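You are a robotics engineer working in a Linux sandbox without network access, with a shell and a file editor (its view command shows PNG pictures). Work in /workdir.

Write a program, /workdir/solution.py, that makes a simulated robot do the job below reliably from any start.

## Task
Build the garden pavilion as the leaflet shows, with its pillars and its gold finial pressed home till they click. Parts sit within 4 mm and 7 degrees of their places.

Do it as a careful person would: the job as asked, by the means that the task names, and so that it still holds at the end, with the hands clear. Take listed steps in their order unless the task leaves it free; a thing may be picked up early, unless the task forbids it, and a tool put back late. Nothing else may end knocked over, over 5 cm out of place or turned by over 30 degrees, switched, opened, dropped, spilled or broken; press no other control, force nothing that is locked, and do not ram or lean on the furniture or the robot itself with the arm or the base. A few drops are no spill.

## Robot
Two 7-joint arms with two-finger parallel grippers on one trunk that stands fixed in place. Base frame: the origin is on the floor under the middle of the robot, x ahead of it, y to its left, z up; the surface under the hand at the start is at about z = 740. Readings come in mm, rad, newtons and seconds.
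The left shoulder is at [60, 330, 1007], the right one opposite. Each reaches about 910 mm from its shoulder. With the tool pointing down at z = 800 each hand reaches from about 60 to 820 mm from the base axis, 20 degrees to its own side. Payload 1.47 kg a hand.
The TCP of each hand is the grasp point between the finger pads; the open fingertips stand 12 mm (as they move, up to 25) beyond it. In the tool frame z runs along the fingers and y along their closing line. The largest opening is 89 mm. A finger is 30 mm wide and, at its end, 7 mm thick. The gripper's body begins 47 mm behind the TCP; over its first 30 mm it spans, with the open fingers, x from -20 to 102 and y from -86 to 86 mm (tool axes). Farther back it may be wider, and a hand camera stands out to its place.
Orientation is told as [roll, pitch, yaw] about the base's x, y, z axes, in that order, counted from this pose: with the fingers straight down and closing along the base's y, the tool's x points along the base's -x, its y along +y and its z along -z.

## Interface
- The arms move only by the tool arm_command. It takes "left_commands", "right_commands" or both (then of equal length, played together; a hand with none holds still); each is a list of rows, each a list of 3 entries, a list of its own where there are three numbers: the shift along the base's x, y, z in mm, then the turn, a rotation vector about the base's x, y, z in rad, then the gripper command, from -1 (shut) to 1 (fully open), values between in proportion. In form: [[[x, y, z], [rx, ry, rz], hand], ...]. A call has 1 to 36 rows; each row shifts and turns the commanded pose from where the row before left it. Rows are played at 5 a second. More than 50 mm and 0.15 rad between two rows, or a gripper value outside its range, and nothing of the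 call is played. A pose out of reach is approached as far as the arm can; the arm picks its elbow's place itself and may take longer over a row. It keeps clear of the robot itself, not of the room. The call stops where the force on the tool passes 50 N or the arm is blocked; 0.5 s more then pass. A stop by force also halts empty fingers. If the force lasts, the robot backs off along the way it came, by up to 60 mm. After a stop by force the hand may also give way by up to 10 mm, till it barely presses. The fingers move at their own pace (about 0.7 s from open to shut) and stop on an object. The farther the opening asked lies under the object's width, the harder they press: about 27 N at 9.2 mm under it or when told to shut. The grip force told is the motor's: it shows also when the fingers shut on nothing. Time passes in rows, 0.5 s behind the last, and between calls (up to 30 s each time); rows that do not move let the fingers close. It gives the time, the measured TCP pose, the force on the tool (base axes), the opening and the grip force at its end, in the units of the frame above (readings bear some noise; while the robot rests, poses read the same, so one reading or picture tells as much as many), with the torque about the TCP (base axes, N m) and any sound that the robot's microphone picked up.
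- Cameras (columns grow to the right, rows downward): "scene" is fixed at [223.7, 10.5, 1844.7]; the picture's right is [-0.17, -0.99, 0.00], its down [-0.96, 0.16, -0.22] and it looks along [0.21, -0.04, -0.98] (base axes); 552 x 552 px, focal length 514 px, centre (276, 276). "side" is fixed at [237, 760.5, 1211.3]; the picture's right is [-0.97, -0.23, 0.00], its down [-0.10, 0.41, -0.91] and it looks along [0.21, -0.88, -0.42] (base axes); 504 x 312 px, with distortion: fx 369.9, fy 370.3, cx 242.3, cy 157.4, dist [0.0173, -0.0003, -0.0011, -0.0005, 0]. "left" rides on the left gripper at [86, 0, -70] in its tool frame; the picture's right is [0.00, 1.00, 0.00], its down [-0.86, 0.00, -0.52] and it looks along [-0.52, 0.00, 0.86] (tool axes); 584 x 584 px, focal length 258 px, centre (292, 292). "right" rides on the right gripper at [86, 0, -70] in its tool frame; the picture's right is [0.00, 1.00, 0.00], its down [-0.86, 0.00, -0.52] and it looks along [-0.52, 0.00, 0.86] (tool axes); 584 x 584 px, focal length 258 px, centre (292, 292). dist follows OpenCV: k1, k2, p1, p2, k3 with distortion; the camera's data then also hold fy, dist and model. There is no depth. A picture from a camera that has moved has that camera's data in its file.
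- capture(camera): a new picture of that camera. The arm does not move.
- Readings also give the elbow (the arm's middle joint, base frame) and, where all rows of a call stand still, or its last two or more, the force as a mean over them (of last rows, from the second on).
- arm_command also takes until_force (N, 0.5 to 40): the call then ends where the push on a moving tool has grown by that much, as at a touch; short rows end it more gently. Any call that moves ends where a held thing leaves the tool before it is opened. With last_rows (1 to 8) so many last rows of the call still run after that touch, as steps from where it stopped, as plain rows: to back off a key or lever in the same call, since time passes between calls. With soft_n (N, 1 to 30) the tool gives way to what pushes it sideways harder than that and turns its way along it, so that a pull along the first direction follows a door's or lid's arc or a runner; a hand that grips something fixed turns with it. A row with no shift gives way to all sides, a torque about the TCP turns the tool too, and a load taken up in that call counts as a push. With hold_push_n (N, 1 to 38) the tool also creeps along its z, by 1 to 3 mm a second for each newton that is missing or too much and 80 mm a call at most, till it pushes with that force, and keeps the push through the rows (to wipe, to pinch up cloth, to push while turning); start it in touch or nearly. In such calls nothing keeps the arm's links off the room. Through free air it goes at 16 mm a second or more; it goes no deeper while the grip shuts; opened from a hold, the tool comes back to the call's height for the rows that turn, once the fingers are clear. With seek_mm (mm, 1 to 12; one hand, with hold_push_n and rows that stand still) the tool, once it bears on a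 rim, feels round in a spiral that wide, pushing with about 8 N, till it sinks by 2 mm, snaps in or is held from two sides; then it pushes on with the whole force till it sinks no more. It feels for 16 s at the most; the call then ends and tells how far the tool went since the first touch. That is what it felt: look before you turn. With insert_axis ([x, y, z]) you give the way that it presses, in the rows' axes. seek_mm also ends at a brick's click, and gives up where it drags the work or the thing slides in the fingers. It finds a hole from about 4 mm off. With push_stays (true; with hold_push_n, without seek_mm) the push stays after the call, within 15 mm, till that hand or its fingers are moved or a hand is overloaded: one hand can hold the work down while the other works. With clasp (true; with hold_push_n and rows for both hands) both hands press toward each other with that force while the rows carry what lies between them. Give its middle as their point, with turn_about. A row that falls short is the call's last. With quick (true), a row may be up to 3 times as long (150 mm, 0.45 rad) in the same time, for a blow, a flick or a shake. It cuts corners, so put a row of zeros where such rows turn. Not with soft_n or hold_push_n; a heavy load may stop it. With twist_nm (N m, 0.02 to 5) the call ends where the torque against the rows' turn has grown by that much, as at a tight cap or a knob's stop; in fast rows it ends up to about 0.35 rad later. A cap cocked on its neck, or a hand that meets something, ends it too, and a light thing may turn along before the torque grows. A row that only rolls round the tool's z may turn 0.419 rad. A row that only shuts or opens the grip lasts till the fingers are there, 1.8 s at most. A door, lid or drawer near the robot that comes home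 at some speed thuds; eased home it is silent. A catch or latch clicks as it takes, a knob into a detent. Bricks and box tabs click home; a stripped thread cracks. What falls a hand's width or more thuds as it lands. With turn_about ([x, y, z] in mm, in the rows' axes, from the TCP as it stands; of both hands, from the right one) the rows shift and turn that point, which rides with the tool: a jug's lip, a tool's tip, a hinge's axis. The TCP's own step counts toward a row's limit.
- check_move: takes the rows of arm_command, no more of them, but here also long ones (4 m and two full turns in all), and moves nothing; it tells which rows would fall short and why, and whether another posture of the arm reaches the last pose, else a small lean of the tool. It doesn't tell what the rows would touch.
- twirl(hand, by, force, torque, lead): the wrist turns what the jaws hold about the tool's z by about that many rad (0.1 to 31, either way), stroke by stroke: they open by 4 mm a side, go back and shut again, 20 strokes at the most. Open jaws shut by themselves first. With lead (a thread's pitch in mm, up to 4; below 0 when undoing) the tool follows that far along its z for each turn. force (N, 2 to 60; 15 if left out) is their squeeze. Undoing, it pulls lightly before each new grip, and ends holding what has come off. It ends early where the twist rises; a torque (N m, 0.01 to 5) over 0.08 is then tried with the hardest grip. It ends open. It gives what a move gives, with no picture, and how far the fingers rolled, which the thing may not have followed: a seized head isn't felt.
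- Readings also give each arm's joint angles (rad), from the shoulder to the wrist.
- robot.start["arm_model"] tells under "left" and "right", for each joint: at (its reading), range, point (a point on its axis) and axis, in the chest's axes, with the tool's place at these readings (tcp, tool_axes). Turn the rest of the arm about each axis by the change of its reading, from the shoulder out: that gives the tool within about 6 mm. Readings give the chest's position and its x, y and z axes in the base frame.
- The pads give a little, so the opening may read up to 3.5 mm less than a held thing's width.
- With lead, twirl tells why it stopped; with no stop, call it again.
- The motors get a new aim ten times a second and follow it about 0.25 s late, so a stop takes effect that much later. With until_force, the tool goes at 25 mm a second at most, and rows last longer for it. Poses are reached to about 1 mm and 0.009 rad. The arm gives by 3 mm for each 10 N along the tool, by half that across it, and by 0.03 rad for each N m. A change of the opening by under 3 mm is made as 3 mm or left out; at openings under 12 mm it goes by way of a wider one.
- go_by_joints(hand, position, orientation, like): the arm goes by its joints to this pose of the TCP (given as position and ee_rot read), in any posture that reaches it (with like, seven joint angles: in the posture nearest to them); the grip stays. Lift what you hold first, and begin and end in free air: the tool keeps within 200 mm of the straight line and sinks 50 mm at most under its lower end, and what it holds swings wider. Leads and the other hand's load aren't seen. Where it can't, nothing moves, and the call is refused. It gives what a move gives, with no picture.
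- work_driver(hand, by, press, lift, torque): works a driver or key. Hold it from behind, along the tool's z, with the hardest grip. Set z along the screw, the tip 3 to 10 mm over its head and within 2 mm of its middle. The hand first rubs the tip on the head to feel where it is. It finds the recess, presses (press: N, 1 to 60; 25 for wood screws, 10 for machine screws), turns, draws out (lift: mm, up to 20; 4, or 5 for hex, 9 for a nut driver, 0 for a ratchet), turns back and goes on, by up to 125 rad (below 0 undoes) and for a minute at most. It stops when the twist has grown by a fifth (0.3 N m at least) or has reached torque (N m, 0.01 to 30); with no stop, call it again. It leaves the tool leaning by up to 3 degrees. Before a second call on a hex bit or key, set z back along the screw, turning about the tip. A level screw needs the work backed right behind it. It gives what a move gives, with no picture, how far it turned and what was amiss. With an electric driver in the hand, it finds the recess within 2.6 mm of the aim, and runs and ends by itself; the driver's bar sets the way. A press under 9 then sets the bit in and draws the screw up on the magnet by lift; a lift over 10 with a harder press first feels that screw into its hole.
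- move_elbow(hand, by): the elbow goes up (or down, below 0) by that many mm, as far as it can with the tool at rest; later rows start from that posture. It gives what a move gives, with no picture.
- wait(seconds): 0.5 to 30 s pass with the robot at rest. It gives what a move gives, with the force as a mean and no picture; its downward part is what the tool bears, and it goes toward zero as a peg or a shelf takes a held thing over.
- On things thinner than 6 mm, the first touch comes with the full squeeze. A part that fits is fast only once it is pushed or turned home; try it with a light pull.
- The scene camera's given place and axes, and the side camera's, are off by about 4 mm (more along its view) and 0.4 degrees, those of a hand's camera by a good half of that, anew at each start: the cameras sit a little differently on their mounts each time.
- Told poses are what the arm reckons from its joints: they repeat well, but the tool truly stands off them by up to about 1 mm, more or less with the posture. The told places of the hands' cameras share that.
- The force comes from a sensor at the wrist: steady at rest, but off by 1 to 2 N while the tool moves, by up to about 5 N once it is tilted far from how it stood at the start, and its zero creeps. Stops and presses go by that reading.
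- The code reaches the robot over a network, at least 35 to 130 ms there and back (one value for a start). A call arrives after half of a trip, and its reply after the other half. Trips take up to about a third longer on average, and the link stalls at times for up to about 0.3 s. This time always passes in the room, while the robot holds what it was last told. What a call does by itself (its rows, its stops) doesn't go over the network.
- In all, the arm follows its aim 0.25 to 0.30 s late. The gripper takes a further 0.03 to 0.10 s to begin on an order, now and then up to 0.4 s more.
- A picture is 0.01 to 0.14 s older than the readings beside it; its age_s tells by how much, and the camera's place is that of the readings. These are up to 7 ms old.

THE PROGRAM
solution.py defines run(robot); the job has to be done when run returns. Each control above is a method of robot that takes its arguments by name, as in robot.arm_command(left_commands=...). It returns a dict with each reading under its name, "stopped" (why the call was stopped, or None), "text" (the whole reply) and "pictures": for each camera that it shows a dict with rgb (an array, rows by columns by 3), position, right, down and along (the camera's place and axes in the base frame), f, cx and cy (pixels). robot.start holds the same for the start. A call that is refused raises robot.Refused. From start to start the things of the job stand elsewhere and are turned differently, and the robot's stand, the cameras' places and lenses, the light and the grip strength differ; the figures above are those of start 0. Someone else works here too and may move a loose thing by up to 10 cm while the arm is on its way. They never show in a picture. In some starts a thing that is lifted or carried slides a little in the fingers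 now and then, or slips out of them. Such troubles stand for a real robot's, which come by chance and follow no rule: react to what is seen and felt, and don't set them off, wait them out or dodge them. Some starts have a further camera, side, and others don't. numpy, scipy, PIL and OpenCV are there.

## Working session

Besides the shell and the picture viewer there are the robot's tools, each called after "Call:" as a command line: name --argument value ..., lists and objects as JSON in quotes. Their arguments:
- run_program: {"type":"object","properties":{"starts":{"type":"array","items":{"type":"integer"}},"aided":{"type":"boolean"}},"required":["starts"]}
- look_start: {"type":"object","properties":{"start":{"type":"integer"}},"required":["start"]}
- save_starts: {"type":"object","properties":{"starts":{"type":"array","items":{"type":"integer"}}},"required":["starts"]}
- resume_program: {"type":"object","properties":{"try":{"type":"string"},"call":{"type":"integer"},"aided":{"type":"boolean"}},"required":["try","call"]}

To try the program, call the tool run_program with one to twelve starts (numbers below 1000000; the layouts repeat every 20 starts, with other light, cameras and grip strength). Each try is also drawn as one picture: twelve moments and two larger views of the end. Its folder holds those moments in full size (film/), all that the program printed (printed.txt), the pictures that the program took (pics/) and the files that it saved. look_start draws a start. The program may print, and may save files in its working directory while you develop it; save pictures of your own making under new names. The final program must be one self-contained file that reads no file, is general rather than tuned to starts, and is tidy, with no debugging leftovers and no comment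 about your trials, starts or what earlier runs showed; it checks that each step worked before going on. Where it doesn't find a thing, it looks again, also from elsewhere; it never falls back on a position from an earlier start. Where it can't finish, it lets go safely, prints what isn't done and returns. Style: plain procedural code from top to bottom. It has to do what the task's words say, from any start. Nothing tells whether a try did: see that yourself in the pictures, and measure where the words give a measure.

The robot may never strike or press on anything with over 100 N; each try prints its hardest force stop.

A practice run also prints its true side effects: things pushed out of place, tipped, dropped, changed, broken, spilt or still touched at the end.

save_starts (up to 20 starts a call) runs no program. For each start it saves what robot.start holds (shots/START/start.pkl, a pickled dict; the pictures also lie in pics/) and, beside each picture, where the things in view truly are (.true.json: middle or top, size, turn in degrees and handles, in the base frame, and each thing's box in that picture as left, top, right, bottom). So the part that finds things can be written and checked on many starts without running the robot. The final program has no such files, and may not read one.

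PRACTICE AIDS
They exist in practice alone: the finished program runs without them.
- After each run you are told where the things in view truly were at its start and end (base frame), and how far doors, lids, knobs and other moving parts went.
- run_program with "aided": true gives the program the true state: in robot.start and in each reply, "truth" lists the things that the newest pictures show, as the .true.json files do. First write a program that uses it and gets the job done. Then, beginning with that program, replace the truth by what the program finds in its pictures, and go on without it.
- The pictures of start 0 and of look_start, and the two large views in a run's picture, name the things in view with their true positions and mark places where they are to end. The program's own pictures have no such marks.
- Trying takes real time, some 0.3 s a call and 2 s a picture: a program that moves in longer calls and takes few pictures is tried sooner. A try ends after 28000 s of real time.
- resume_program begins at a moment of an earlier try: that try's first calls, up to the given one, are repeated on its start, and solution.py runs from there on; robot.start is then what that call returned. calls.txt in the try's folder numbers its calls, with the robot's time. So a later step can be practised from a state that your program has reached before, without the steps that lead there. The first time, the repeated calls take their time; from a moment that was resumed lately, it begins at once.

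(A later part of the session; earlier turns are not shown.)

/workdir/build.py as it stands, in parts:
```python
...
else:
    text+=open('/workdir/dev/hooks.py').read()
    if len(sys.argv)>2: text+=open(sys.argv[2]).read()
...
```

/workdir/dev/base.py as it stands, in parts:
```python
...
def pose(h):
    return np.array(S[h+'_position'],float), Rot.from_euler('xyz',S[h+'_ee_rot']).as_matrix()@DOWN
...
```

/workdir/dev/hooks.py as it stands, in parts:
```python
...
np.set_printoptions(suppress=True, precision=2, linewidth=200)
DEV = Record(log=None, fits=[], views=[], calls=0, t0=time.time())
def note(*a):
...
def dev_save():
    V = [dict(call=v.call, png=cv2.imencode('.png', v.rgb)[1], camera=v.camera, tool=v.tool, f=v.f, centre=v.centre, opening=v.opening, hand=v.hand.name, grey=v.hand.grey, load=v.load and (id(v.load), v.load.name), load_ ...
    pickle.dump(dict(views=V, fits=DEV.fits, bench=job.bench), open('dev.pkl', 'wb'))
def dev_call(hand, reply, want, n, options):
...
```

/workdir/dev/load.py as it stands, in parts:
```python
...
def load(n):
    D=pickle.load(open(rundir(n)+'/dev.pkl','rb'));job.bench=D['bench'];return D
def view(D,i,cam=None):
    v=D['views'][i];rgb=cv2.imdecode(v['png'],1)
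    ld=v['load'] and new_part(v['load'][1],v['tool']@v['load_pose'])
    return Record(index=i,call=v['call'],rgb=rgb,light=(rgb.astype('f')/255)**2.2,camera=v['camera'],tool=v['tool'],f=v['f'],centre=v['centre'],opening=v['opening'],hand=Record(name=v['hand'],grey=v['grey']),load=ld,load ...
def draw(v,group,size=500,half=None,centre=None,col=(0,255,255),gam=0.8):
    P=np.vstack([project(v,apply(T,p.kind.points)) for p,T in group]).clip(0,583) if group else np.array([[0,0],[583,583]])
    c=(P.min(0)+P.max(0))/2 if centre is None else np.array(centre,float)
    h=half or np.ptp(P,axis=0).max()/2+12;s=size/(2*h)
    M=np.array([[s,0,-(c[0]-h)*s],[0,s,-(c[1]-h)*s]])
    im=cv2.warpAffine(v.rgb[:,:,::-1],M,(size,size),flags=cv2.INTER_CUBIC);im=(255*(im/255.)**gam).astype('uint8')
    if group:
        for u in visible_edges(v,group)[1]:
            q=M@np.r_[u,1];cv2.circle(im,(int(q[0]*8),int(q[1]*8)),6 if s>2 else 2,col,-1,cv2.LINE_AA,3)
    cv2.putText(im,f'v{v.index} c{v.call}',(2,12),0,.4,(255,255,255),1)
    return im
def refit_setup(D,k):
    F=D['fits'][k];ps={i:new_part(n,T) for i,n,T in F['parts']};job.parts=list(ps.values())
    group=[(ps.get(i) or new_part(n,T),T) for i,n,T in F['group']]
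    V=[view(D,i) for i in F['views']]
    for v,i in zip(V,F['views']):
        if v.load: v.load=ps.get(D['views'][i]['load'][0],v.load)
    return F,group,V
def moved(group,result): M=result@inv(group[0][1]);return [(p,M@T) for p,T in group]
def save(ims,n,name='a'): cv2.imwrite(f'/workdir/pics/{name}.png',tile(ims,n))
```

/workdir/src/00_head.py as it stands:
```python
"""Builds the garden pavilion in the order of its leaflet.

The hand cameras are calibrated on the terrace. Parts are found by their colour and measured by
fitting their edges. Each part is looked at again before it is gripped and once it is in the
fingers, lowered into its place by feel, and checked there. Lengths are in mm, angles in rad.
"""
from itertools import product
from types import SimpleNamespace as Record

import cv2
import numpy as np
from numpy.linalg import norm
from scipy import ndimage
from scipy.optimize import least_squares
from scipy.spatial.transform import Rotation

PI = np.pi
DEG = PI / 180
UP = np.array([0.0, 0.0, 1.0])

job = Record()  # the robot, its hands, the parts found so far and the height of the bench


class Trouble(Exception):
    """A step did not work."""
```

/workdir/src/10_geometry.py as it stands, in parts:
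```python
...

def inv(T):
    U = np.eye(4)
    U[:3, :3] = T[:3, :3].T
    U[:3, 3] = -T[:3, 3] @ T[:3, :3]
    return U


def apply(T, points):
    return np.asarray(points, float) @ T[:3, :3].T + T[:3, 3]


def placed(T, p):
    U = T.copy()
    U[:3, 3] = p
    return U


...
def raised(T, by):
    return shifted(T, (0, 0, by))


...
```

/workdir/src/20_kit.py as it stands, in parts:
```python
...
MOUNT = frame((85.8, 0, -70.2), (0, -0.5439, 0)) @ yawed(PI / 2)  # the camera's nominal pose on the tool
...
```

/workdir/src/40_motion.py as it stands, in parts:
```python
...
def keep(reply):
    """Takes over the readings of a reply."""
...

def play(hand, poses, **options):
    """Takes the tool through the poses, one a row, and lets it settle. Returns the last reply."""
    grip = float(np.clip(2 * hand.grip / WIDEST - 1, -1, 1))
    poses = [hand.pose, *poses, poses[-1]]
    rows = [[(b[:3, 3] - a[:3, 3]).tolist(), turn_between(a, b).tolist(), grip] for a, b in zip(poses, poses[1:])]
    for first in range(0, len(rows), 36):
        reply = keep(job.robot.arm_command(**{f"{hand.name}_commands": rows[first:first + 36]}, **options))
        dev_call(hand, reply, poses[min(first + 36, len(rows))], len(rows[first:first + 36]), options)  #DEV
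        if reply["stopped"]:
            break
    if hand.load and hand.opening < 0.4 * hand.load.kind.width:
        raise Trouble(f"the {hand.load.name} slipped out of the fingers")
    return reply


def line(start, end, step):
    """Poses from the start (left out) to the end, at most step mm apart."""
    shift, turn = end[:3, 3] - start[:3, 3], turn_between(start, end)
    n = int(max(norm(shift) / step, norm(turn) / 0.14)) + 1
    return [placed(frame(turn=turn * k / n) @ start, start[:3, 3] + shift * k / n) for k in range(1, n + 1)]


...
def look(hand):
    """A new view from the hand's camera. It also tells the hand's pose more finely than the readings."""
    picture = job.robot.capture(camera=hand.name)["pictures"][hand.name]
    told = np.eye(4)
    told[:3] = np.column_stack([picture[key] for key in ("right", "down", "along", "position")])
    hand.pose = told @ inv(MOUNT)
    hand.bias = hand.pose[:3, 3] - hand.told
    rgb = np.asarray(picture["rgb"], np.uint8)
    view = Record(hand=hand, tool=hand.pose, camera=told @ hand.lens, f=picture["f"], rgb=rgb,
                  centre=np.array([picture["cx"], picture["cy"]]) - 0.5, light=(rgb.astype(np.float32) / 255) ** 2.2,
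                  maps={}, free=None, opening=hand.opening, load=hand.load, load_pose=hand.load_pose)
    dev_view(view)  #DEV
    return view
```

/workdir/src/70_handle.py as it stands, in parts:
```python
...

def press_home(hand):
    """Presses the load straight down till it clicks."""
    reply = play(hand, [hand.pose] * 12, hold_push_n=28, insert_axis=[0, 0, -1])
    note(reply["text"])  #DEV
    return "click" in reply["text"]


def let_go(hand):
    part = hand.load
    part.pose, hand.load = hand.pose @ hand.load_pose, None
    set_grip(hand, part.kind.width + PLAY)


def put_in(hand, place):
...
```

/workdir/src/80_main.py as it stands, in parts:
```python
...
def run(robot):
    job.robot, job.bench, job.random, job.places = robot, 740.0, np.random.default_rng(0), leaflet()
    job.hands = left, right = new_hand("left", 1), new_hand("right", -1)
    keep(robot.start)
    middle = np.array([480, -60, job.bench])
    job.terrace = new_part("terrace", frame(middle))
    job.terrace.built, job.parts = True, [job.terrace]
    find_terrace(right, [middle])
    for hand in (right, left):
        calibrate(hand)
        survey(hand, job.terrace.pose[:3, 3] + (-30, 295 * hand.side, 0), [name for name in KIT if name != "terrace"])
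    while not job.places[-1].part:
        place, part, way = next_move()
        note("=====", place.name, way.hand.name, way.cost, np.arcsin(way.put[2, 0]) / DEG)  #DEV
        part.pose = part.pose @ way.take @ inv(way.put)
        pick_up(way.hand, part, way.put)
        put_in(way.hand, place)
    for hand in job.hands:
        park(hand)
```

```bash
cd /workdir; cat > lg <<'EOF'
#!/bin/bash
# lg RUN[.START] FROM TO [all]
n=$(printf %03d ${1%%.*}); s='*'; [[ $1 == *.* ]] && s=${1##*.}
f=$(ls -d /workdir/runs/${n}_start$s | head -1)/log.txt
awk -v a=${2:-0} -v b=${3:-99999} '{ if (match($0,/^\[[0-9]+\]/)) c=substr($0,2,RLENGTH-2)+0; if (c>=a && c<=b) print }' $f | { if [ -z "$4" ]; then grep -v '\]     \. '; else sed -E 's/ j \[[^]]*\]//; s/stopped in row ([0-9]+) \([a-z ]*\): the force on the tool/STOP \1/'; fi; } | sed -E 's/ +/ /g; s/\[ /[/g; s/ \]/]/g' | cut -c1-${W:-200}
EOF
chmod +x lg; ./lg 9 0 60 | grep -v found; ./lg 9 61 | head -90
```

```text
[9] terrace? 0.878 [508.99 -23.63 740.] 9.945
[9] terrace? 0.745 [508.99 -23.63 740.] 99.945
[9] terrace? 0.749 [508.99 -23.63 740.] -170.055
[9] terrace? 0.723 [508.99 -23.63 740.] -80.055
[9] terrace? 0.877 [508.7 -23.91 740.] 9.838
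[9] terrace? 0.745 [508.7 -23.91 740.] 99.838
[9] terrace? 0.749 [508.7 -23.91 740.] -170.162
[9] terrace? 0.725 [508.7 -23.91 740.] -80.162
[9] terrace? 0.872 [510.23 -22.24 740.] 8.702
[9] terrace? 0.743 [510.23 -22.24 740.] 98.702
[9] terrace? 0.749 [510.23 -22.24 740.] -171.298
[9] terrace? 0.724 [510.23 -22.24 740.] -81.298
[9] terrace? 0.353 [805.19 -21.18 740.] 173.732
[9] terrace? 0.358 [805.19 -21.18 740.] -96.268
[9] terrace? 0.431 [805.19 -21.18 740.] -6.268
[9] terrace? 0.46 [805.19 -21.18 740.] 83.732
[21] calibrated right [0.47 -1.15 -2.17] [0.13 -2.65 1.24] [-0.03 0.04 -0.77] 0.257
[42] calibrated left [0.9 -1.86 0.9] [1.24 5.85 -6.63] [1.68 1.63 -0.88] 0.327
[50] ===== table left 0.013 -0.0
[52] pick look table 1.0 1.0 [398.04 151.85 743.08] [0.01 -0.27 -0.23] 0.734
[54] pick look table 0.917 0.909 [397.86 151.43 743.68] [-0.17 -0.42 0.6] 0.101
[60] load 0.897 [-0.24 -0.33 -0.19 0.09 1.11 0.01] wide 0.897 [-0.23 -0.33 -0.19 0.08 1.19 0.]
[60] building 0.957 [0.08 0.22 0.37] [0.98 -0.43 -1.39]
[62] load 0.849 [-0.24 -0.33 -0.21 0.11 1.11 0.01] wide 0.838 [-0.21 -0.33 -0.23 0.08 1.19 0.]
[62] building 0.9 [-0.49 -0.18 0.03] [1.36 -0.84 -0.03]
[62] line up 25.023 0.581
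[64] load 0.782 [-0.26 -0.33 -0.18 0.22 1.1 0.01] wide 0.781 [-0.25 -0.32 -0.18 0.16 1.19 0.]
[64] building 0.921 [0.11 -0.01 -0.18] [0.65 -0.96 0.37]
[64] line up 11.411 0.632
[66] load 0.831 [-0.26 -0.34 -0.21 0.26 1.08 0.01] wide 0.83 [-0.24 -0.34 -0.22 0.22 1.16 0.]
[66] building 0.943 [-0.05 -0.07 0.14] [-0.08 -0.32 -0.5]
[66] line up 8.242 0.438
[68] load 0.779 [-0.23 -0.34 -0.23 0.27 1.11 0.01] wide 0.779 [-0.19 -0.34 -0.27 0.23 1.2 0.]
[68] building 0.931 [-0.07 -0.04 -0.05] [-0.03 -0.47 0.01]
[68] line up 5.193 0.453
[71] load 0.81 [-0.25 -0.33 -0.19 0.16 1.13 0.01] wide 0.822 [-0.24 -0.31 -0.2 0.08 1.22 0.]
[71] building 0.933 [-0.09 0. 0.] [0.15 -0.14 0.34]
[71] line up 11.406 0.243
[72] lowered 7 (0, 0) True -0.299 0.083
[75] building 0.913 [0.37 0.07 -0.16] [-0.02 -0.3 0.22]
[75] PLACED table 0.964 [-0.15 -0.09 23.43] [-0.13 -0.11 -0.57] [-0.21 0.22 -0.]
[75] ===== pillar left 0.06 -0.0
[77] pick look pillar 0.877 0.689 [634.83 167.56 757.12] [-1.4 0.45 1.08] 1.074
[79] pick look pillar 0.79 0.892 [635.42 167.46 756.76] [0.59 -0.1 -0.36] 0.784
[85] load 0.645 [0.17 0.06 -0.06 -0.22 0.03 -0.] wide 0.681 [0.85 0.04 -0.73 -0.26 -0.31 -0.]
[85] building 0.965 [0.83 0.61 0.43] [-0.12 0.53 1.]
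[87] load 0.664 [0.1 0.04 0.01 -0.15 -0.01 0.] wide 0.664 [0.29 0.04 -0.16 -0.15 -0.1 0.]
[87] building 0.954 [-0.45 -0.49 -0.15] [-0.53 0.25 -0.22]
[87] line up 29.763 0.874
[89] load 0.643 [0.14 0.02 -0.01 -0.17 0.04 0.] wide 0.66 [0.6 0.03 -0.47 -0.17 -0.17 0.]
[89] building 0.918 [-0.16 -0.12 -0.06] [-0.59 0.11 -0.14]
[89] line up 12.215 0.844
[91] load 0.672 [0.18 0.01 -0.06 -0.16 0.04 0.] wide 0.686 [0.81 0.01 -0.68 -0.17 -0.27 0.]
[91] building 0.936 [0.06 -0.01 -0.11] [-0.56 0.19 0.38]
[91] line up 8.697 0.45
[93] load 0.671 [0.18 0.01 -0.02 -0.18 0.03 0.] wide 0.686 [0.85 0.02 -0.69 -0.17 -0.29 0.]
[93] building 0.93 [-0.05 0.28 0.28] [0.06 0.16 0.28]
[93] line up 5.063 0.408
[96] load 0.668 [0.16 -0. -0.05 -0.17 -0. -0.] wide 0.672 [0.66 0.01 -0.55 -0.14 -0.25 -0.]
[96] building 0.93 [-0.14 -0.2 -0.26] [-0.18 0.22 -0.28]
[96] line up 11.291 0.23
[97] lowered 12 (0, 0) True 1.697 0.433
[98] clock: 163.6
left_position: [471.4, -83.5, 838.4]
left_ee_rot: [-0.005, 0.012, 2.253]
left_contact_force: [-2.9, 4.2, 23.8]
left_mean force: [-2.75, 3.15, 20.6]
left_moment: [0.14, 0.29, 0.0]
left_opening: 14.8
left_grip_force: 27.2
left_joint angles: [0.436, 0.548, 0.414, 1.73, -0.272, 0.909, 0.075]
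left_elbow: [227.0, 229.0, 1232.0]
right_position: [329.7, -539.1, 1030.2]
right_ee_rot: [-0.002, -0.003, 2.483]
right_contact_force: [-0.4, 0.0, 0.1]
right_mean force: [-0.21, 0.07, 0.13]
right_moment: [0.0, -0.07, -0.01]
right_opening: 88.7
right_grip_force: 0.0
right_joint angles: [-0.237, -0.499, -0.344, 2.299, -0.164, 1.323, 0.159]
right_elbow: [-38.1, -324.0, 1288.0]
left joints allow a turn about the tool's z of: [3.491, -3.665]
chest position: [-0.4, 0.2, 1007.0]
chest axes: [[1.0, 0.0, 0.0004], [0.0, 1.0, -0.0002], [-0.0004, 0.0002, 1.0]]
heard: snap
[98] NO CLICK
[101] building 0.928 [0.33 -0.03 0.09] [-0.08 -0.07 1.2]
[101] PLACED pillar 0.881 [-50.03 -50.61 24.92] [0.07 -0.61 0.92] [0. -0.08 -0.]
[101] ===== pillar left 0.054 -0.0
[103] pick look pillar 0.798 0.717 [635.17 226.44 757.13] [-0.89 -0.71 0.65] 0.253
[105] pick look pillar 0.867 0.905 [636.04 226.99 756.92] [0.87 0.55 -0.21] 0.346
[111] load 0.656 [0.12 -0.1 -0.12 0.1 -0.02 0.] wide 0.665 [0.67 -0.1 -0.68 0.09 -0.29 0.]
[111] building 0.918 [0.61 0.43 -0.41] [-0.41 -0.68 -1.99]
[113] load 0.686 [0.07 -0.09 -0.07 0.07 -0.02 0.] wide 0.709 [0.69 -0.08 -0.7 0.08 -0.32 0.]
[113] building 0.9 [-0.25 -0.21 -0.2] [-0.47 -0.67 -0.12]
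[113] line up 30.701 0.832
[115] load 0.65 [0.06 -0.11 -0.02 0.05 0.03 0.] wide 0.663 [0.84 -0.09 -0.83 0.07 -0.32 0.]
[115] building 0.903 [-0.26 -0.24 -0.06] [0.34 -0.36 0.28]
[115] line up 12.318 0.725
[117] load 0.633 [0.08 -0.11 -0.05 0.06 0.04 0.] wide 0.662 [0.7 -0.1 -0.68 0.08 -0.25 0.]
[117] building 0.906 [-0. 0.13 0.11] [0.31 -0.02 0.04]
[117] line up 8.743 0.19
[118] lowered 12 (0, 0) True 2.339 0.331
[119] clock: 198.2
left_position: [555.7, 31.4, 836.1]
left_ee_rot: [-0.005, 0.025, 2.518]
left_contact_force: [-1.9, 1.7, 21.5]
left_mean force: [-3.15, 2.44, 20.3]
left_moment: [-0.03, 0.19, 0.02]
left_opening: 14.8
left_grip_force: 28.2
left_joint angles: [0.286, 0.51, 0.295, 1.772, -0.192, 0.864, 0.044]
left_elbow: [235.0, 263.1, 1237.9]
```

```bash
cd /workdir && ./lg 9 119 170 all | grep -v -E '^(left|right|chest)|load|building' ; ./lg 9 160 | grep -E 'load|building';  ./lg 9 85 101 all | grep ' \. '
```

```text
[119] . l 13 {'hold_push_n': 28, 'insert_axis': [0, 0, -1]} t 198.2 [555.6 32.5 836.8] err [3.7 -3.4 -14.5] [-9. -16. -1.] F [-1.9 1.7 21.5] w 14.8 {'heard': 'snap'}
[119] clock: 198.2
heard: snap
[119] NO CLICK
[120] . l 2 t 200.2 [555.1 33. 837.2] err [-0.5 0.5 0.4] [-3. -4. -1.] F [0.6 0.3 1.3] w 24.8 
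[121] . l 7 t 202.2 [552. 35.5 874.1] err [-3.1 2.5 -15.1] [15. 21. -0.] F [0.4 0.3 0.2] w 24.8 
[122] PLACED pillar 0.897 [50.22 49.84 24.97] [0.24 -0.13 0.97] [0.14 -0.02 0.]
[122] ===== pillar left 0.067 -0.0
[123] . l 14 t 206.0 [564.5 319.9 903.5] err [0. 1. -0.3] [-4. -0. -1.] F [0.6 0.2 0.1] w 24.8 
[124] pick look pillar 0.853 0.716 [634.4 287.77 757.54] [-1.68 0.58 0.39] 0.953
[125] . l 5 t 207.8 [636.2 286.5 923.6] err [0.8 -0.5 -0.3] [-3. 1. 5.] F [0.7 0.3 0.] w 24.8 
[126] pick look pillar 0.869 0.909 [635.53 287.79 756.72] [1.13 0.02 -0.82] 0.559
[127] . l 5 {'until_force': 4} t 209.6 [635.1 287.3 911.6] err [-0.5 0.2 0.1] [-2. 3. -4.] F [0.5 0.3 0.2] w 24.8 
[128] . l 19 {'until_force': 4} t 214.0 [635. 287. 843.4] err [-0.6 -0.1 -0.] [4. -2. -4.] F [0.6 0.4 0.2] w 24.8 
[129] . l 2 t 215.2 [635. 287. 843.5] err [0. 0. 0.1] [-1. 0. 4.] F [0.5 0.2 0.1] w 14.8 
[130] . l 6 t 217.1 [635.3 287.6 859.2] err [0.3 0.6 -0.3] [1. -3. 0.] F [0.4 0.3 -0.4] w 14.8 
[131] . l 12 t 220.1 [388. 64.2 945.8] err [-0.6 -0.7 0.5] [2. 4. 2.] F [0.7 0.5 -0.3] w 14.8 
[133] . l 5 t 221.9 [452.9 20.4 890.2] err [-0.4 -0.1 -0.] [1. -7. -1.] F [0.4 0.3 0.1] w 14.8 
[134] line up 29.832 0.758
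[135] . l 6 {'until_force': 4} t 224.0 [453.3 20.4 872.6] err [0.8 0.4 0.2] [-4. 3. 1.] F [0.4 0.6 0.1] w 14.8 
[136] line up 12.109 0.521
[137] . l 3 {'until_force': 4} t 225.4 [451.8 19.8 869.1] err [-0.5 0.1 -0.3] [2. -1. 1.] F [0.7 0. 0.1] w 14.8 
[138] line up 8.25 0.348
[139] . l 3 {'until_force': 4} t 226.8 [452.4 19.1 865.5] err [0. -0.9 -0.1] [1. -1. 2.] F [0.5 0.3 0.1] w 14.8 
[140] line up 4.722 0.569
[141] . l 3 t 228.2 [452.6 20.8 876.1] err [0.3 0.6 0.5] [-1. -2. 1.] F [0.6 0.4 -0.1] w 14.8 
[142] . l 4 {'until_force': 4} t 229.6 [452.2 20.4 871.6] err [-0.1 0.2 -0.5] [1. -1. 1.] F [0.7 0.4 0.2] w 14.8 
[143] line up 10.841 0.216
[144] . l 22 {'until_force': 3} t 234.2 [452.4 19.2 850.6] err [0.3 -0.5 5.7] [-1. 1. 2.] F [0.7 0.4 0.3] w 14.8 STOP 19 changed by as much as was asked; the comma 
[144] lowered 12 (0, 0) True 1.742 0.443
[145] . l 13 {'hold_push_n': 28, 'insert_axis': [0, 0, -1]} t 237.4 [455.4 16.6 836.4] err [3. -2.6 -14.2] [-6. -9. -2.] F [-3.7 4.1 25.1] w 14.8 {'heard': 'snap'}
[145] clock: 237.4
heard: snap
[145] NO CLICK
[146] . l 2 t 239.5 [455. 17. 836.8] err [-0.4 0.4 0.4] [-4. -6. -0.] F [0.7 0.4 1.1] w 24.8 
[147] . l 7 t 241.5 [452.1 19.9 873.1] err [-2.9 2.9 -15.7] [9. 13. 0.] F [0.4 0.3 0.] w 24.8 
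[148] PLACED pillar 0.834 [-49.7 49.39 25.] [0.46 -0.55 1.01] [-0.12 0.08 -0.]
[148] ===== pillar left 0.074 -0.0
[149] . l 15 t 245.3 [558.2 352. 904.6] err [0.4 0.2 0.6] [-7. 2. 8.] F [0.5 0.5 0.3] w 24.8 
[150] pick look pillar 0.894 0.733 [634. 347.15 757.92] [-1.95 -0.27 0.55] 1.037
[151] . l 6 t 247.3 [635.1 346.5 924.1] err [-0.2 -0.5 -0.2] [0. 2. -2.] F [0.5 0.4 -0.1] w 24.8 
[152] pick look pillar 0.698 0.924 [634.22 347.35 757.28] [0.21 0.2 -0.64] 0.908
[153] . l 5 {'until_force': 4} t 249.1 [635.5 347.2 912.3] err [0.1 0.1 0.4] [0. 2. -2.] F [0.7 0.5 0.1] w 24.8 
[154] . l 19 {'until_force': 4} t 253.5 [635.1 347.3 843.6] err [-0.3 0.2 -0.3] [1. -9. -1.] F [0.6 0.3 0.2] w 24.8 
[155] . l 2 t 254.9 [635.1 347.3 843.5] err [0. 0. -0.1] [0. -0. 8.] F [0.7 0.4 0.2] w 14.8 
[156] . l 6 t 256.7 [635.6 346.7 859.7] err [0.5 -0.6 0.2] [0. 0. 0.] F [0.6 0.2 -0.1] w 14.8 
[157] . l 23 t 261.9 [501.8 -16.4 944.9] err [-0.6 1. -0.] [-3. 2. -2.] F [0.7 0.3 0.] w 14.8 
[159] . l 6 t 264.0 [567.8 -61.9 891.] err [0.1 0.5 -0.] [3. 1. -2.] F [0.7 0.5 0.2] w 14.8 
[160] line up 30.655 1.289
[161] . l 6 {'until_force': 4} t 266.1 [567.5 -62.6 873.] err [0.3 -0.2 0.5] [-2. -5. 7.] F [0.6 0.5 0.2] w 14.8 
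[162] line up 12.543 0.462
[163] . l 3 {'until_force': 4} t 267.4 [567.4 -62.2 869.4] err [-0.2 0.3 -0.4] [1. 1. -1.] F [0.6 0.2 0.2] w 14.8 
[164] line up 8.497 1.53
[165] . l 3 {'until_force': 4} t 268.8 [568.9 -62.9 865.8] err [0. -0.4 0.4] [1. 1. -1.] F [0.6 0.4 0.3] w 14.8 
[166] line up 4.857 4.545
[167] . l 3 t 270.2 [573.6 -61.8 874.6] err [-0. 0.3 -0.8] [-5. 7. 6.] F [0.7 0.3 0.1] w 14.8 
[168] . l 3 {'until_force': 4} t 271.4 [573.4 -62.6 872.6] err [-0.2 -0.5 0.7] [-3. -5. -3.] F [0.6 0.6 0.2] w 14.8 
[169] real 284.39 cpu 25.029
[160] load 0.657 [0.29 -0.14 0.15 -0.17 -0.04 -0.] wide 0.698 [0.97 -0.13 -0.57 -0.12 -0.35 -0.]
[160] building 0.898 [-0.76 -0.01 0.1] [-0.32 0.26 -0.27]
[162] load 0.636 [0.27 -0.13 0.23 -0.17 0.03 -0.] wide 0.613 [1.64 0.14 -1.4 0.18 -0.51 0.]
[162] building 0.886 [-0.38 -0.1 0.11] [0.21 1.02 -0.04]
[164] load 0.661 [0.26 -0.15 0.2 -0.16 0.05 -0.] wide 0.664 [0.37 -0.15 0.11 -0.15 0.01 -0.]
[164] building 0.745 [-0.68 -0.13 -0.19] [0.2 0.25 -0.15]
[166] load 0.64 [0.27 -0.14 0.18 -0.1 -0. -0.] wide 0.656 [0.49 -0.14 -0.01 -0.09 -0.08 -0.]
[166] building 0.624 [-1.33 -0.2 0.05] [0.48 -1.11 0.93]
[169] load 0.686 [0.32 -0.1 0.14 -0.07 -0. -0.] wide 0.663 [1.57 -0.08 -1.3 -0.04 -0.54 -0.]
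[169] building 0.331 [0.28 0.2 -0.03] [0.33 -0.11 2.19]
[86] . l 5 t 148.8 [469.3 -78.6 891.2] err [-0.1 -0.1 -1.] [3. -5. -0.] F [0.9 0.1 0.2] w 14.8 
[88] . l 6 {'until_force': 4} t 150.8 [469.6 -78.4 874.] err [0.6 0.5 0.5] [-2. -2. 0.] F [0.8 0.2 0.4] w 14.8 
[90] . l 3 {'until_force': 4} t 152.1 [468.4 -79.1 870.2] err [-0.4 -0.1 0.] [-3. -2. 0.] F [0.6 -0.1 0.2] w 14.8 
[92] . l 3 {'until_force': 4} t 153.5 [469.1 -79.3 866.3] err [0.2 -0.4 -0.3] [3. 4. 9.] F [0.8 0.2 0.2] w 14.8 
[94] . l 2 t 154.7 [468.7 -78.2 877.1] err [-0.2 0.5 0.4] [-4. -2. -0.] F [0.7 0.3 0.5] w 14.8 
[95] . l 3 {'until_force': 4} t 155.9 [469. -78.4 873.3] err [0.1 0.3 0.1] [-4. -2. -0.] F [0.6 0.2 0.3] w 14.8 
[97] . l 23 {'until_force': 3} t 160.4 [468.6 -79. 851.2] err [-0.1 -0.4 5.7] [-1. -0. 2.] F [0.4 0. 0.6] w 14.8 STOP 19 changed by as much as was asked; the comma 
[98] . l 13 {'hold_push_n': 28, 'insert_axis': [0, 0, -1]} t 163.6 [470.9 -82.6 838.6] err [2.3 -3.6 -12.6] [-5. -7. -2.] F [-2.9 4.2 23.8] w 14.8 {'heard': 'snap'}
[99] . l 2 t 165.7 [470.4 -81.8 838.9] err [-0.5 0.8 0.3] [-3. 0. 2.] F [0.5 0.1 0.4] w 24.8 
[100] . l 7 t 167.7 [468.3 -78.9 874.2] err [-2.1 2.9 -16.7] [7. 10. -2.] F [0.6 0. 0.1] w 24.8 
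```

```bash
cd /workdir && sed -n 62,66p runs/009_start6/calls.txt | cut -c1-400; ls runs/009_start6 | head; du -sh runs
```

```text
62 115.9 s capture
63 117.6 s arm_command
64 117.6 s capture
65 118.9 s arm_command
66 119.0 s capture
calls.txt
dev.pkl
film
film.png
log.txt
pics
printed.txt
solution.py
455M	runs
```

```bash
cd /workdir && python3 - <<'EOF'
p='/workdir/src/10_geometry.py';s=open(p).read()
i=s.index("def inv(T)");j=s.index("def apply")
s=s[:i]+s[j:]
open(p,'w').write(s)
p='/workdir/src/00_head.py';s=open(p).read()
s=s.replace("import norm","import inv, norm")
open(p,'w').write(s)
p='/workdir/src/40_motion.py';s=open(p).read()
s=s.replace('''    hand.pose = told @ inv(MOUNT)
''','''    told[:3, :3] = Rotation.from_matrix(told[:3, :3]).as_matrix()
    DEV.track.append((DEV.calls, hand.name, hand.command, hand.pose, told @ inv(MOUNT), hand.told))  #DEV
    hand.pose = told @ inv(MOUNT)
''')
s=s.replace('''def play(hand, poses, **options):''','''def play(hand, poses, start=None, **options):''')
s=s.replace("poses = [hand.pose, *poses, poses[-1]]","poses = [hand.pose if start is None else start, *poses, poses[-1]]")
s=s.replace('''            break
    if hand.load and''','''            break
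    hand.command = hand.pose if reply["stopped"] else placed(
        poses[-1] @ inv(poses[0]) @ hand.command, hand.command[:3, 3] + poses[-1][:3, 3] - poses[0][:3, 3])
    if hand.load and''')
open(p,'w').write(s)
p='/workdir/src/80_main.py';s=open(p).read()
s=s.replace("    keep(robot.start)\n","    keep(robot.start)\n    left.command, right.command = left.pose, right.pose\n")
open(p,'w').write(s)
p='/workdir/src/70_handle.py';s=open(p).read()
i=s.index("def press_home");j=s.index("def let_go")
s=s[:i]+'''def press_home(hand):
    """Presses straight down, step by step, till a click is heard, then eases off. Tells whether it clicked."""
    start, relaxed, clicked = hand.pose, hand.command, False
    for _ in range(14):
        reply = play(hand, [raised(start, hand.pose[2, 3] - start[2, 3] - 2)])
        clicked = any(sound in str(reply.get("heard")) for sound in ("snap", "click"))
        if clicked or reply["stopped"] or hand.force[2] > 34 or start[2, 3] - hand.pose[2, 3] > 5:
            break
    play(hand, line(hand.command, raised(relaxed, hand.pose[2, 3] - start[2, 3]), 6), hand.command)
    return clicked


'''+s[j:]
open(p,'w').write(s)
p='/workdir/dev/hooks.py';s=open(p).read()
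s=s.replace("fits=[],","fits=[], track=[],").replace("fits=DEV.fits,","fits=DEV.fits, track=DEV.track,")
open(p,'w').write(s)
EOF
python3 build.py dev
```

```text
1193 lines
```

Call:
run_program --starts '[6]'

```text
start 6: the program crashed; ended at 386 s after 271 calls; force stops 0; side effects: pavilion railing is still touched; picture: runs/010_start6/film.png
truly, at the start (base frame, mm): stone terrace middle [497.0, -25.0, 755.0], turned -81.0 degrees; tiny round table middle [397.0, 150.0, 760.0], turned -90.0 degrees; gold capital middle [364.0, 422.0, 746.0], turned 2.0 degrees; gold capital middle [397.0, 308.0, 752.0], turned -90.0 degrees; gold capital middle [397.0, 256.0, 752.0], turned -90.0 degrees; gold capital middle [397.0, 204.0, 752.0], turned -90.0 degrees; lattice railing middle [515.0, 369.0, 763.0], turned 0.0 degrees; lattice railing middle [515.0, 331.0, 763.0], turned 0.0 degrees; lattice railing middle [515.0, 293.0, 763.0], turned 0.0 degrees; blue beam middle [515.0, 255.0, 751.0], turned 0.0 degrees; blue beam middle [515.0, 179.0, 751.0], turned 0.0 degrees; green beam middle [515.0, 217.0, 751.0], turned 0.0 degrees; green beam middle [515.0, 141.0, 751.0], turned 0.0 degrees; large roof middle [554.0, -356.0, 778.0], turned -87.0 degrees; window storey middle [422.0, -352.0, 761.0], turned 23.0 degrees; small roof middle [406.0, -243.0, 776.0], turned -87.0 degrees
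truly, at the end (base frame, mm): stone terrace middle [491.0, -26.0, 755.0], turned -83.0 degrees; tiny round table middle [503.0, -25.0, 778.0], turned -107.0 degrees; gold capital middle [364.0, 422.0, 746.0], turned 2.0 degrees; gold capital middle [397.0, 308.0, 752.0], turned -90.0 degrees; gold capital middle [397.0, 256.0, 752.0], turned -90.0 degrees; gold capital middle [397.0, 204.0, 752.0], turned -90.0 degrees; lattice railing middle [515.0, 369.0, 763.0], turned 0.0 degrees; lattice railing middle [509.0, -75.0, 794.0], turned 8.0 degrees; lattice railing middle [515.0, 293.0, 763.0], turned 0.0 degrees; blue beam middle [515.0, 255.0, 751.0], turned 0.0 degrees; blue beam middle [515.0, 179.0, 751.0], turned 0.0 degrees; green beam middle [515.0, 217.0, 751.0], turned 0.0 degrees; green beam middle [515.0, 141.0, 751.0], turned 0.0 degrees; large roof middle [554.0, -356.0, 778.0], turned -87.0 degrees; window storey middle [422.0, -352.0, 761.0], turned 23.0 degrees; small roof middle [406.0, -243.0, 776.0], turned -87.0 degrees
Traceback (most recent call last):
  File "solution.py", line 1191, in run
    try: _run(robot)
         ~~~~^^^^^^^
  File "solution.py", line 1167, in run
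    put_in(way.hand, place)
    ~~~~~~^^^^^^^^^^^^^^^^^
  File "solution.py", line 1125, in put_in
    lower(hand, place, views)
    ~~~~~^^^^^^^^^^^^^^^^^^^^
  File "solution.py", line 1087, in lower
    line_up(hand, place, gate, views)
    ~~~~~~~^^^^^^^^^^^^^^^^^^^^^^^^^^
  File "solution.py", line 1070, in line_up
    sight(hand, place, views)
    ~~~~~^^^^^^^^^^^^^^^^^^^^
  File "solution.py", line 1042, in sight
    raise Trouble("the pavilion is not where it was")
<run_path>.Trouble: the pavilion is not where it was
```

```bash
cd /workdir; ./lg 10 0 | grep -E "=====|PLACED|lowered|CLICK"; n=$(./lg 10 | grep 'lowered 12' | head -1 | sed -E 's/^\[([0-9]+).*/\1/'); ./lg 10 $n $((n+16)) all| grep ' \. '; ./lg 10 250 300 all
```

```text
[50] ===== table left 0.016 -0.0
[75] lowered 7 (0, 0) True -0.093 0.428
[78] PLACED table 0.961 [-0.15 0.14 23.3] [-0.17 0.12 -0.7] [-0.26 0.21 -0.]
[78] ===== pillar left 0.059 -0.0
[103] lowered 12 (0, 0) True 1.492 0.586
[113] PLACED pillar 0.861 [-50.12 -50.28 24.55] [-0.07 -0.3 0.55] [-0.02 -0.16 -0.]
[113] ===== pillar left 0.057 -0.0
[128] lowered 12 (0, 0) True 1.259 0.67
[138] PLACED pillar 0.926 [50.2 49.97 24.94] [0.2 0. 0.94] [0.01 -0.14 -0.]
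[138] ===== pillar left 0.031 -0.0
[163] lowered 12 (0, 0) True 2.814 0.308
[172] PLACED pillar 0.88 [-49.91 49.88 24.72] [0.1 -0.11 0.72] [-0.08 -0.09 -0.]
[172] ===== pillar left 0.046 -0.0
[189] lowered 12 (0, 0) True 2.348 0.611
[199] PLACED pillar 0.911 [50.15 -50.25 24.96] [0.19 -0.23 0.96] [-0.05 -0.17 -0.]
[199] ===== railing left 0.158 -0.0
[218] lowered 85 (0, 0) True 91.959 0.161
[228] lowered 85 (0, 0) True 61.613 0.469
[244] lowered 85 (np.float64(0.8), np.float64(0.0)) False 16.125 1.412
[259] lowered 6 (0, 0) True 9.982 0.547
[103] . l 18 {'until_force': 3} t 166.8 [468.3 -79.5 851.4] err [-0.4 0.3 5.5] [0. 0. 0.] F [0.6 0.2 0.3] w 14.8 STOP 15 changed by as much as was asked; the comma 
[104] . l 2 t 167.8 [468.4 -79.7 851.3] err [0.1 -0.2 1.9] [2. 1. -0.] F [0. 0.9 4.1] w 14.8 
[105] . l 2 t 168.8 [468.7 -79.9 851.2] err [0.4 -0.4 1.9] [-1. 2. -2.] F [-1. 1. 6.9] w 14.8 
[106] . l 2 t 169.8 [469. -80.2 851.] err [0.7 -0.7 1.8] [-3. 0. -3.] F [-1. 1.1 9.6] w 14.8 
[107] . l 2 t 170.8 [468.5 -79.9 850.9] err [0.2 -0.4 1.9] [-7. -6. -2.] F [-0.1 0.5 11.5] w 14.8 
[108] . l 2 t 171.8 [468.6 -80.7 850.8] err [0.3 -1.2 1.9] [2. -5. 6.] F [-0.2 0.3 14.1] w 14.8 
[109] . l 2 t 172.8 [468.2 -79.5 850.1] err [-0.1 0. 1.3] [-4. -1. -2.] F [-2.3 2. 15.9] w 14.8 {'heard': 'snap'}
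[110] . l 3 t 174.0 [468.1 -79.4 850.1] err [-0.2 0.1 0.] [-4. 2. -2.] F [0.3 0.3 0.6] w 14.8 
[111] . l 2 t 175.2 [468.1 -79.4 850.1] err [0. 0. 0.] [0. 0. 0.] F [0.4 0.1 0.2] w 24.8 
[112] . l 7 t 177.3 [468.6 -79.3 902.5] err [0.5 0.1 0.4] [1. -2. -1.] F [0.5 0.4 0.3] w 24.8 
[114] . l 16 t 181.7 [565.2 320.4 903.7] err [-0.2 -0.3 -0.6] [4. -2. -0.] F [0.4 0.2 0.1] w 24.8 
[116] . l 7 t 183.9 [634.7 286.1 924.3] err [-0.6 -0.5 0.1] [4. -2. -1.] F [0.4 0.2 0.2] w 24.8 
[118] . l 5 {'until_force': 4} t 185.7 [635.9 286.6 912.9] err [0.4 -0.1 0.3] [-4. 4. -1.] F [0.4 0.4 0.4] w 24.8 
[119] . l 19 {'until_force': 4} t 190.1 [635.8 287.3 843.9] err [0.3 0.6 0.3] [-4. 4. -1.] F [0.5 0.2 0.4] w 24.8 
[250] . l 3 t 368.7 [513.6 -73. 821.1] err [-1.2 -0.7 -1.] [1. 2. 2.] F [1.4 0.4 0.] w 4.8 
[251] . l 3 {'until_force': 4} t 369.9 [514.3 -72. 818.] err [-0.5 0.3 -0.6] [1. 2. 4.] F [0.5 0.4 0.3] w 4.8 
[252] load 0.0 [0. -0. 0. 0. 0. 0.] wide 0.0 [0. -0. 0. 0. 0. 0.]
[252] building 0.461 [-1.01 -0.18 0.38] [0.24 0.62 -4.73]
[252] line up 10.791 1.024
[253] . l 3 {'until_force': 4} t 371.4 [513.1 -72.6 815.1] err [-0.4 -0.2 0.4] [-3. -7. 0.] F [0.6 0.6 0.2] w 4.8 
[254] load 0.0 [0. -0. 0. 0. 0. -0.] wide 0.0 [0. -0. 0. 0. 0. -0.]
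[254] building 0.788 [-0.99 -0.41 0.07] [-0.72 -0.41 -6.73]
[254] line up 7.968 1.323
[255] . l 3 {'until_force': 4} t 372.7 [513.4 -72.8 812.1] err [1.3 0.1 0.1] [2. -1. -2.] F [1.9 1. 0.8] w 4.8 
[256] load 0.0 [0. -0. 0. 0. -0. -0.] wide 0.0 [0. -0. 0. 0. -0. -0.]
[256] building 0.809 [0.11 0.13 -0.15] [-0.63 1.01 -1.23]
[256] line up 4.297 1.027
[257] . l 3 t 374.1 [511.7 -73. 822.7] err [-0.6 -0.3 0.3] [3. -2. -1.] F [1.8 0.6 0.] w 4.8 
[258] . l 3 {'until_force': 4} t 375.4 [512.1 -72.1 818.8] err [-0.2 0.6 -0.1] [-5. 4. 8.] F [0.6 0.4 0.2] w 4.8 
[259] . l 18 {'until_force': 3} t 377.8 [512.2 -72.2 811.4] err [0.1 -0.1 14.] [1. 0. 0.] F [0.4 1. -0.2] w 4.8 STOP 9 changed by as much as was asked; the comman 
[259] lowered 6 (0, 0) True 9.982 0.547
[260] load 0.0 [0. -0. 0. -0. 0. 0.] wide 0.0 [0. -0. 0. -0. 0. 0.]
[260] building 0.801 [-0.92 0.11 -0.13] [-0.1 0.28 -6.34]
[261] . l 4 t 379.4 [512.4 -71.9 820.3] err [0. 0.1 1.] [-2. -0. 2.] F [0.7 0.3 0.] w 4.8 
[262] load 0.0 [0. 0. 0. -0. -0. 0.] wide 0.0 [0. 0. 0. -0. -0. 0.]
[262] building 0.808 [0.09 -0.2 0.2] [0.73 -1.12 -0.98]
[262] line up 13.029 1.495
[263] . l 3 {'until_force': 4} t 380.8 [511.9 -72.5 817.9] err [0.8 0.4 0.9] [1. -2. -1.] F [3.3 0.4 0.9] w 4.8 
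[264] load 0.0 [0. -0. 0. -0. 0. -0.] wide 0.0 [0. -0. 0. -0. 0. -0.]
[264] building 0.813 [0.17 0.03 -0.06] [-0.51 0.26 -0.19]
[264] line up 10.27 1.053
[265] . l 3 {'until_force': 4} t 382.1 [511.3 -72.8 814.1] err [0.1 0. -0.1] [2. -2. -1.] F [3.6 0.9 1.3] w 4.8 
[266] load 0.0 [0. 0. 0. 0. -0. 0.] wide 0.0 [0. 0. 0. 0. -0. 0.]
[266] building 0.81 [-0.7 -0.26 -0.06] [-0.12 0.04 -2.47]
[266] line up 6.846 0.935
[267] . l 3 {'until_force': 4} t 383.5 [511.3 -72.7 811.1] err [0.9 0.3 0.4] [-6. 4. 2.] F [3.6 1.7 2.] w 4.8 
[268] load 0.0 [0. -0. 0. -0. 0. 0.] wide 0.0 [0. -0. 0. -0. 0. 0.]
[268] building 0.818 [0.03 0.01 0.01] [-0.24 0.38 -1.31]
[268] line up 3.746 0.86
[269] . l 3 t 384.8 [507.7 -73.4 820.5] err [-2.7 -0.4 -1.8] [-5. 1. 1.] F [2. 0.9 -0.5] w 4.8 
[270] . l 3 {'until_force': 4} t 386.0 [509.5 -74.3 819.2] err [-0.9 -1.3 0.4] [3. 0. 1.] F [-1.5 -0.1 0.1] w 4.8 
[271] load 0.0 [0. -0. 0. -0. -0. 0.] wide 0.0 [0. -0. 0. -0. -0. 0.]
[271] building 0.38 [-0.48 -0.37 0.35] [0.81 1.38 -1.48]
[271] real 410.033 cpu 34.314
```

```bash
cd /workdir && cat > dev/sh.py <<'EOF'
# sh.py RUN size half cx cy call[:name]...  draws the last fits of those calls
from dev.load import *
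D=load(sys.argv[1]);size=int(sys.argv[2]);half=float(sys.argv[3]) or None;ims=[]
cen=tuple(map(float,sys.argv[4].split(','))) if ',' in sys.argv[4] else None
for a in sys.argv[5:]:
    c,_,name=a.partition(':');vi=min(range(len(D['views'])),key=lambda i:abs(D['views'][i]['call']-int(c)))
    ks=[k for k,F in enumerate(D['fits']) if F['views'][-1]==vi and F['group'][0][1].startswith(name.rstrip('-'))]
    if not ks: job.parts=[];ims.append(draw(view(D,vi),[],size,half,cen));continue
    F,g,V=refit_setup(D,ks[-1]);g=moved(g,F['result']);v=V[-1]
    ims.append(draw(v,g,size,half,cen,col=None if name.endswith('-') else (0,255,255)))
save(ims,max(1,min(len(ims),1300//size)))
EOF
sed -i 's/    if group:$/    if group and col:/' dev/load.py; ./lg 10 200 218 | cut -c1-150 | head -12; python3 dev/sh.py 10 430 150 292,330 209:x 213:x 219:x 229:x 252:terr 260:terr
```

```text
[201] pick look railing 0.907 1.0 [515.86 332.58 744.78] [-0.42 -0.45 -0.15] 0.348
[203] pick look railing 0.746 1.0 [515.89 332.57 744.84] [0.03 -0. 0.06] 0.379
[209] load 0.629 [0.1 -0.04 -0.03 -0.46 -0.44 -0.29] wide 0.957 [2.39 -0.44 -5.46 0.48 -1.73 0.3]
[209] building 0.893 [0.19 0.16 0.52] [0.28 -0.52 0.02]
[211] load 0.873 [0.01 0.12 -0.05 -0.12 -0.02 -0.21] wide 0.839 [0.97 0.16 -0.04 -0.1 2.13 -0.21]
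[211] building 0.91 [-0.01 -0.02 -0.02] [0.5 0.38 0.17]
[211] line up 57.585 0.698
[213] load 0.842 [0.1 -0. -0.03 0.15 0.09 -0.01] wide 0.892 [1.86 -0.08 1.2 0.14 4.33 0.16]
[213] building 0.866 [-0.34 -0.27 -0.] [0.46 0.42 0.15]
[213] line up 12.404 1.282
[215] load 0.916 [0.08 -0.03 -0.04 0.21 0.09 -0.] wide 0.941 [1.28 -0.01 -0.11 0.18 1.73 0.]
[215] building 0.897 [-0.08 0.22 -0.21] [0.39 0.91 0.01]
```

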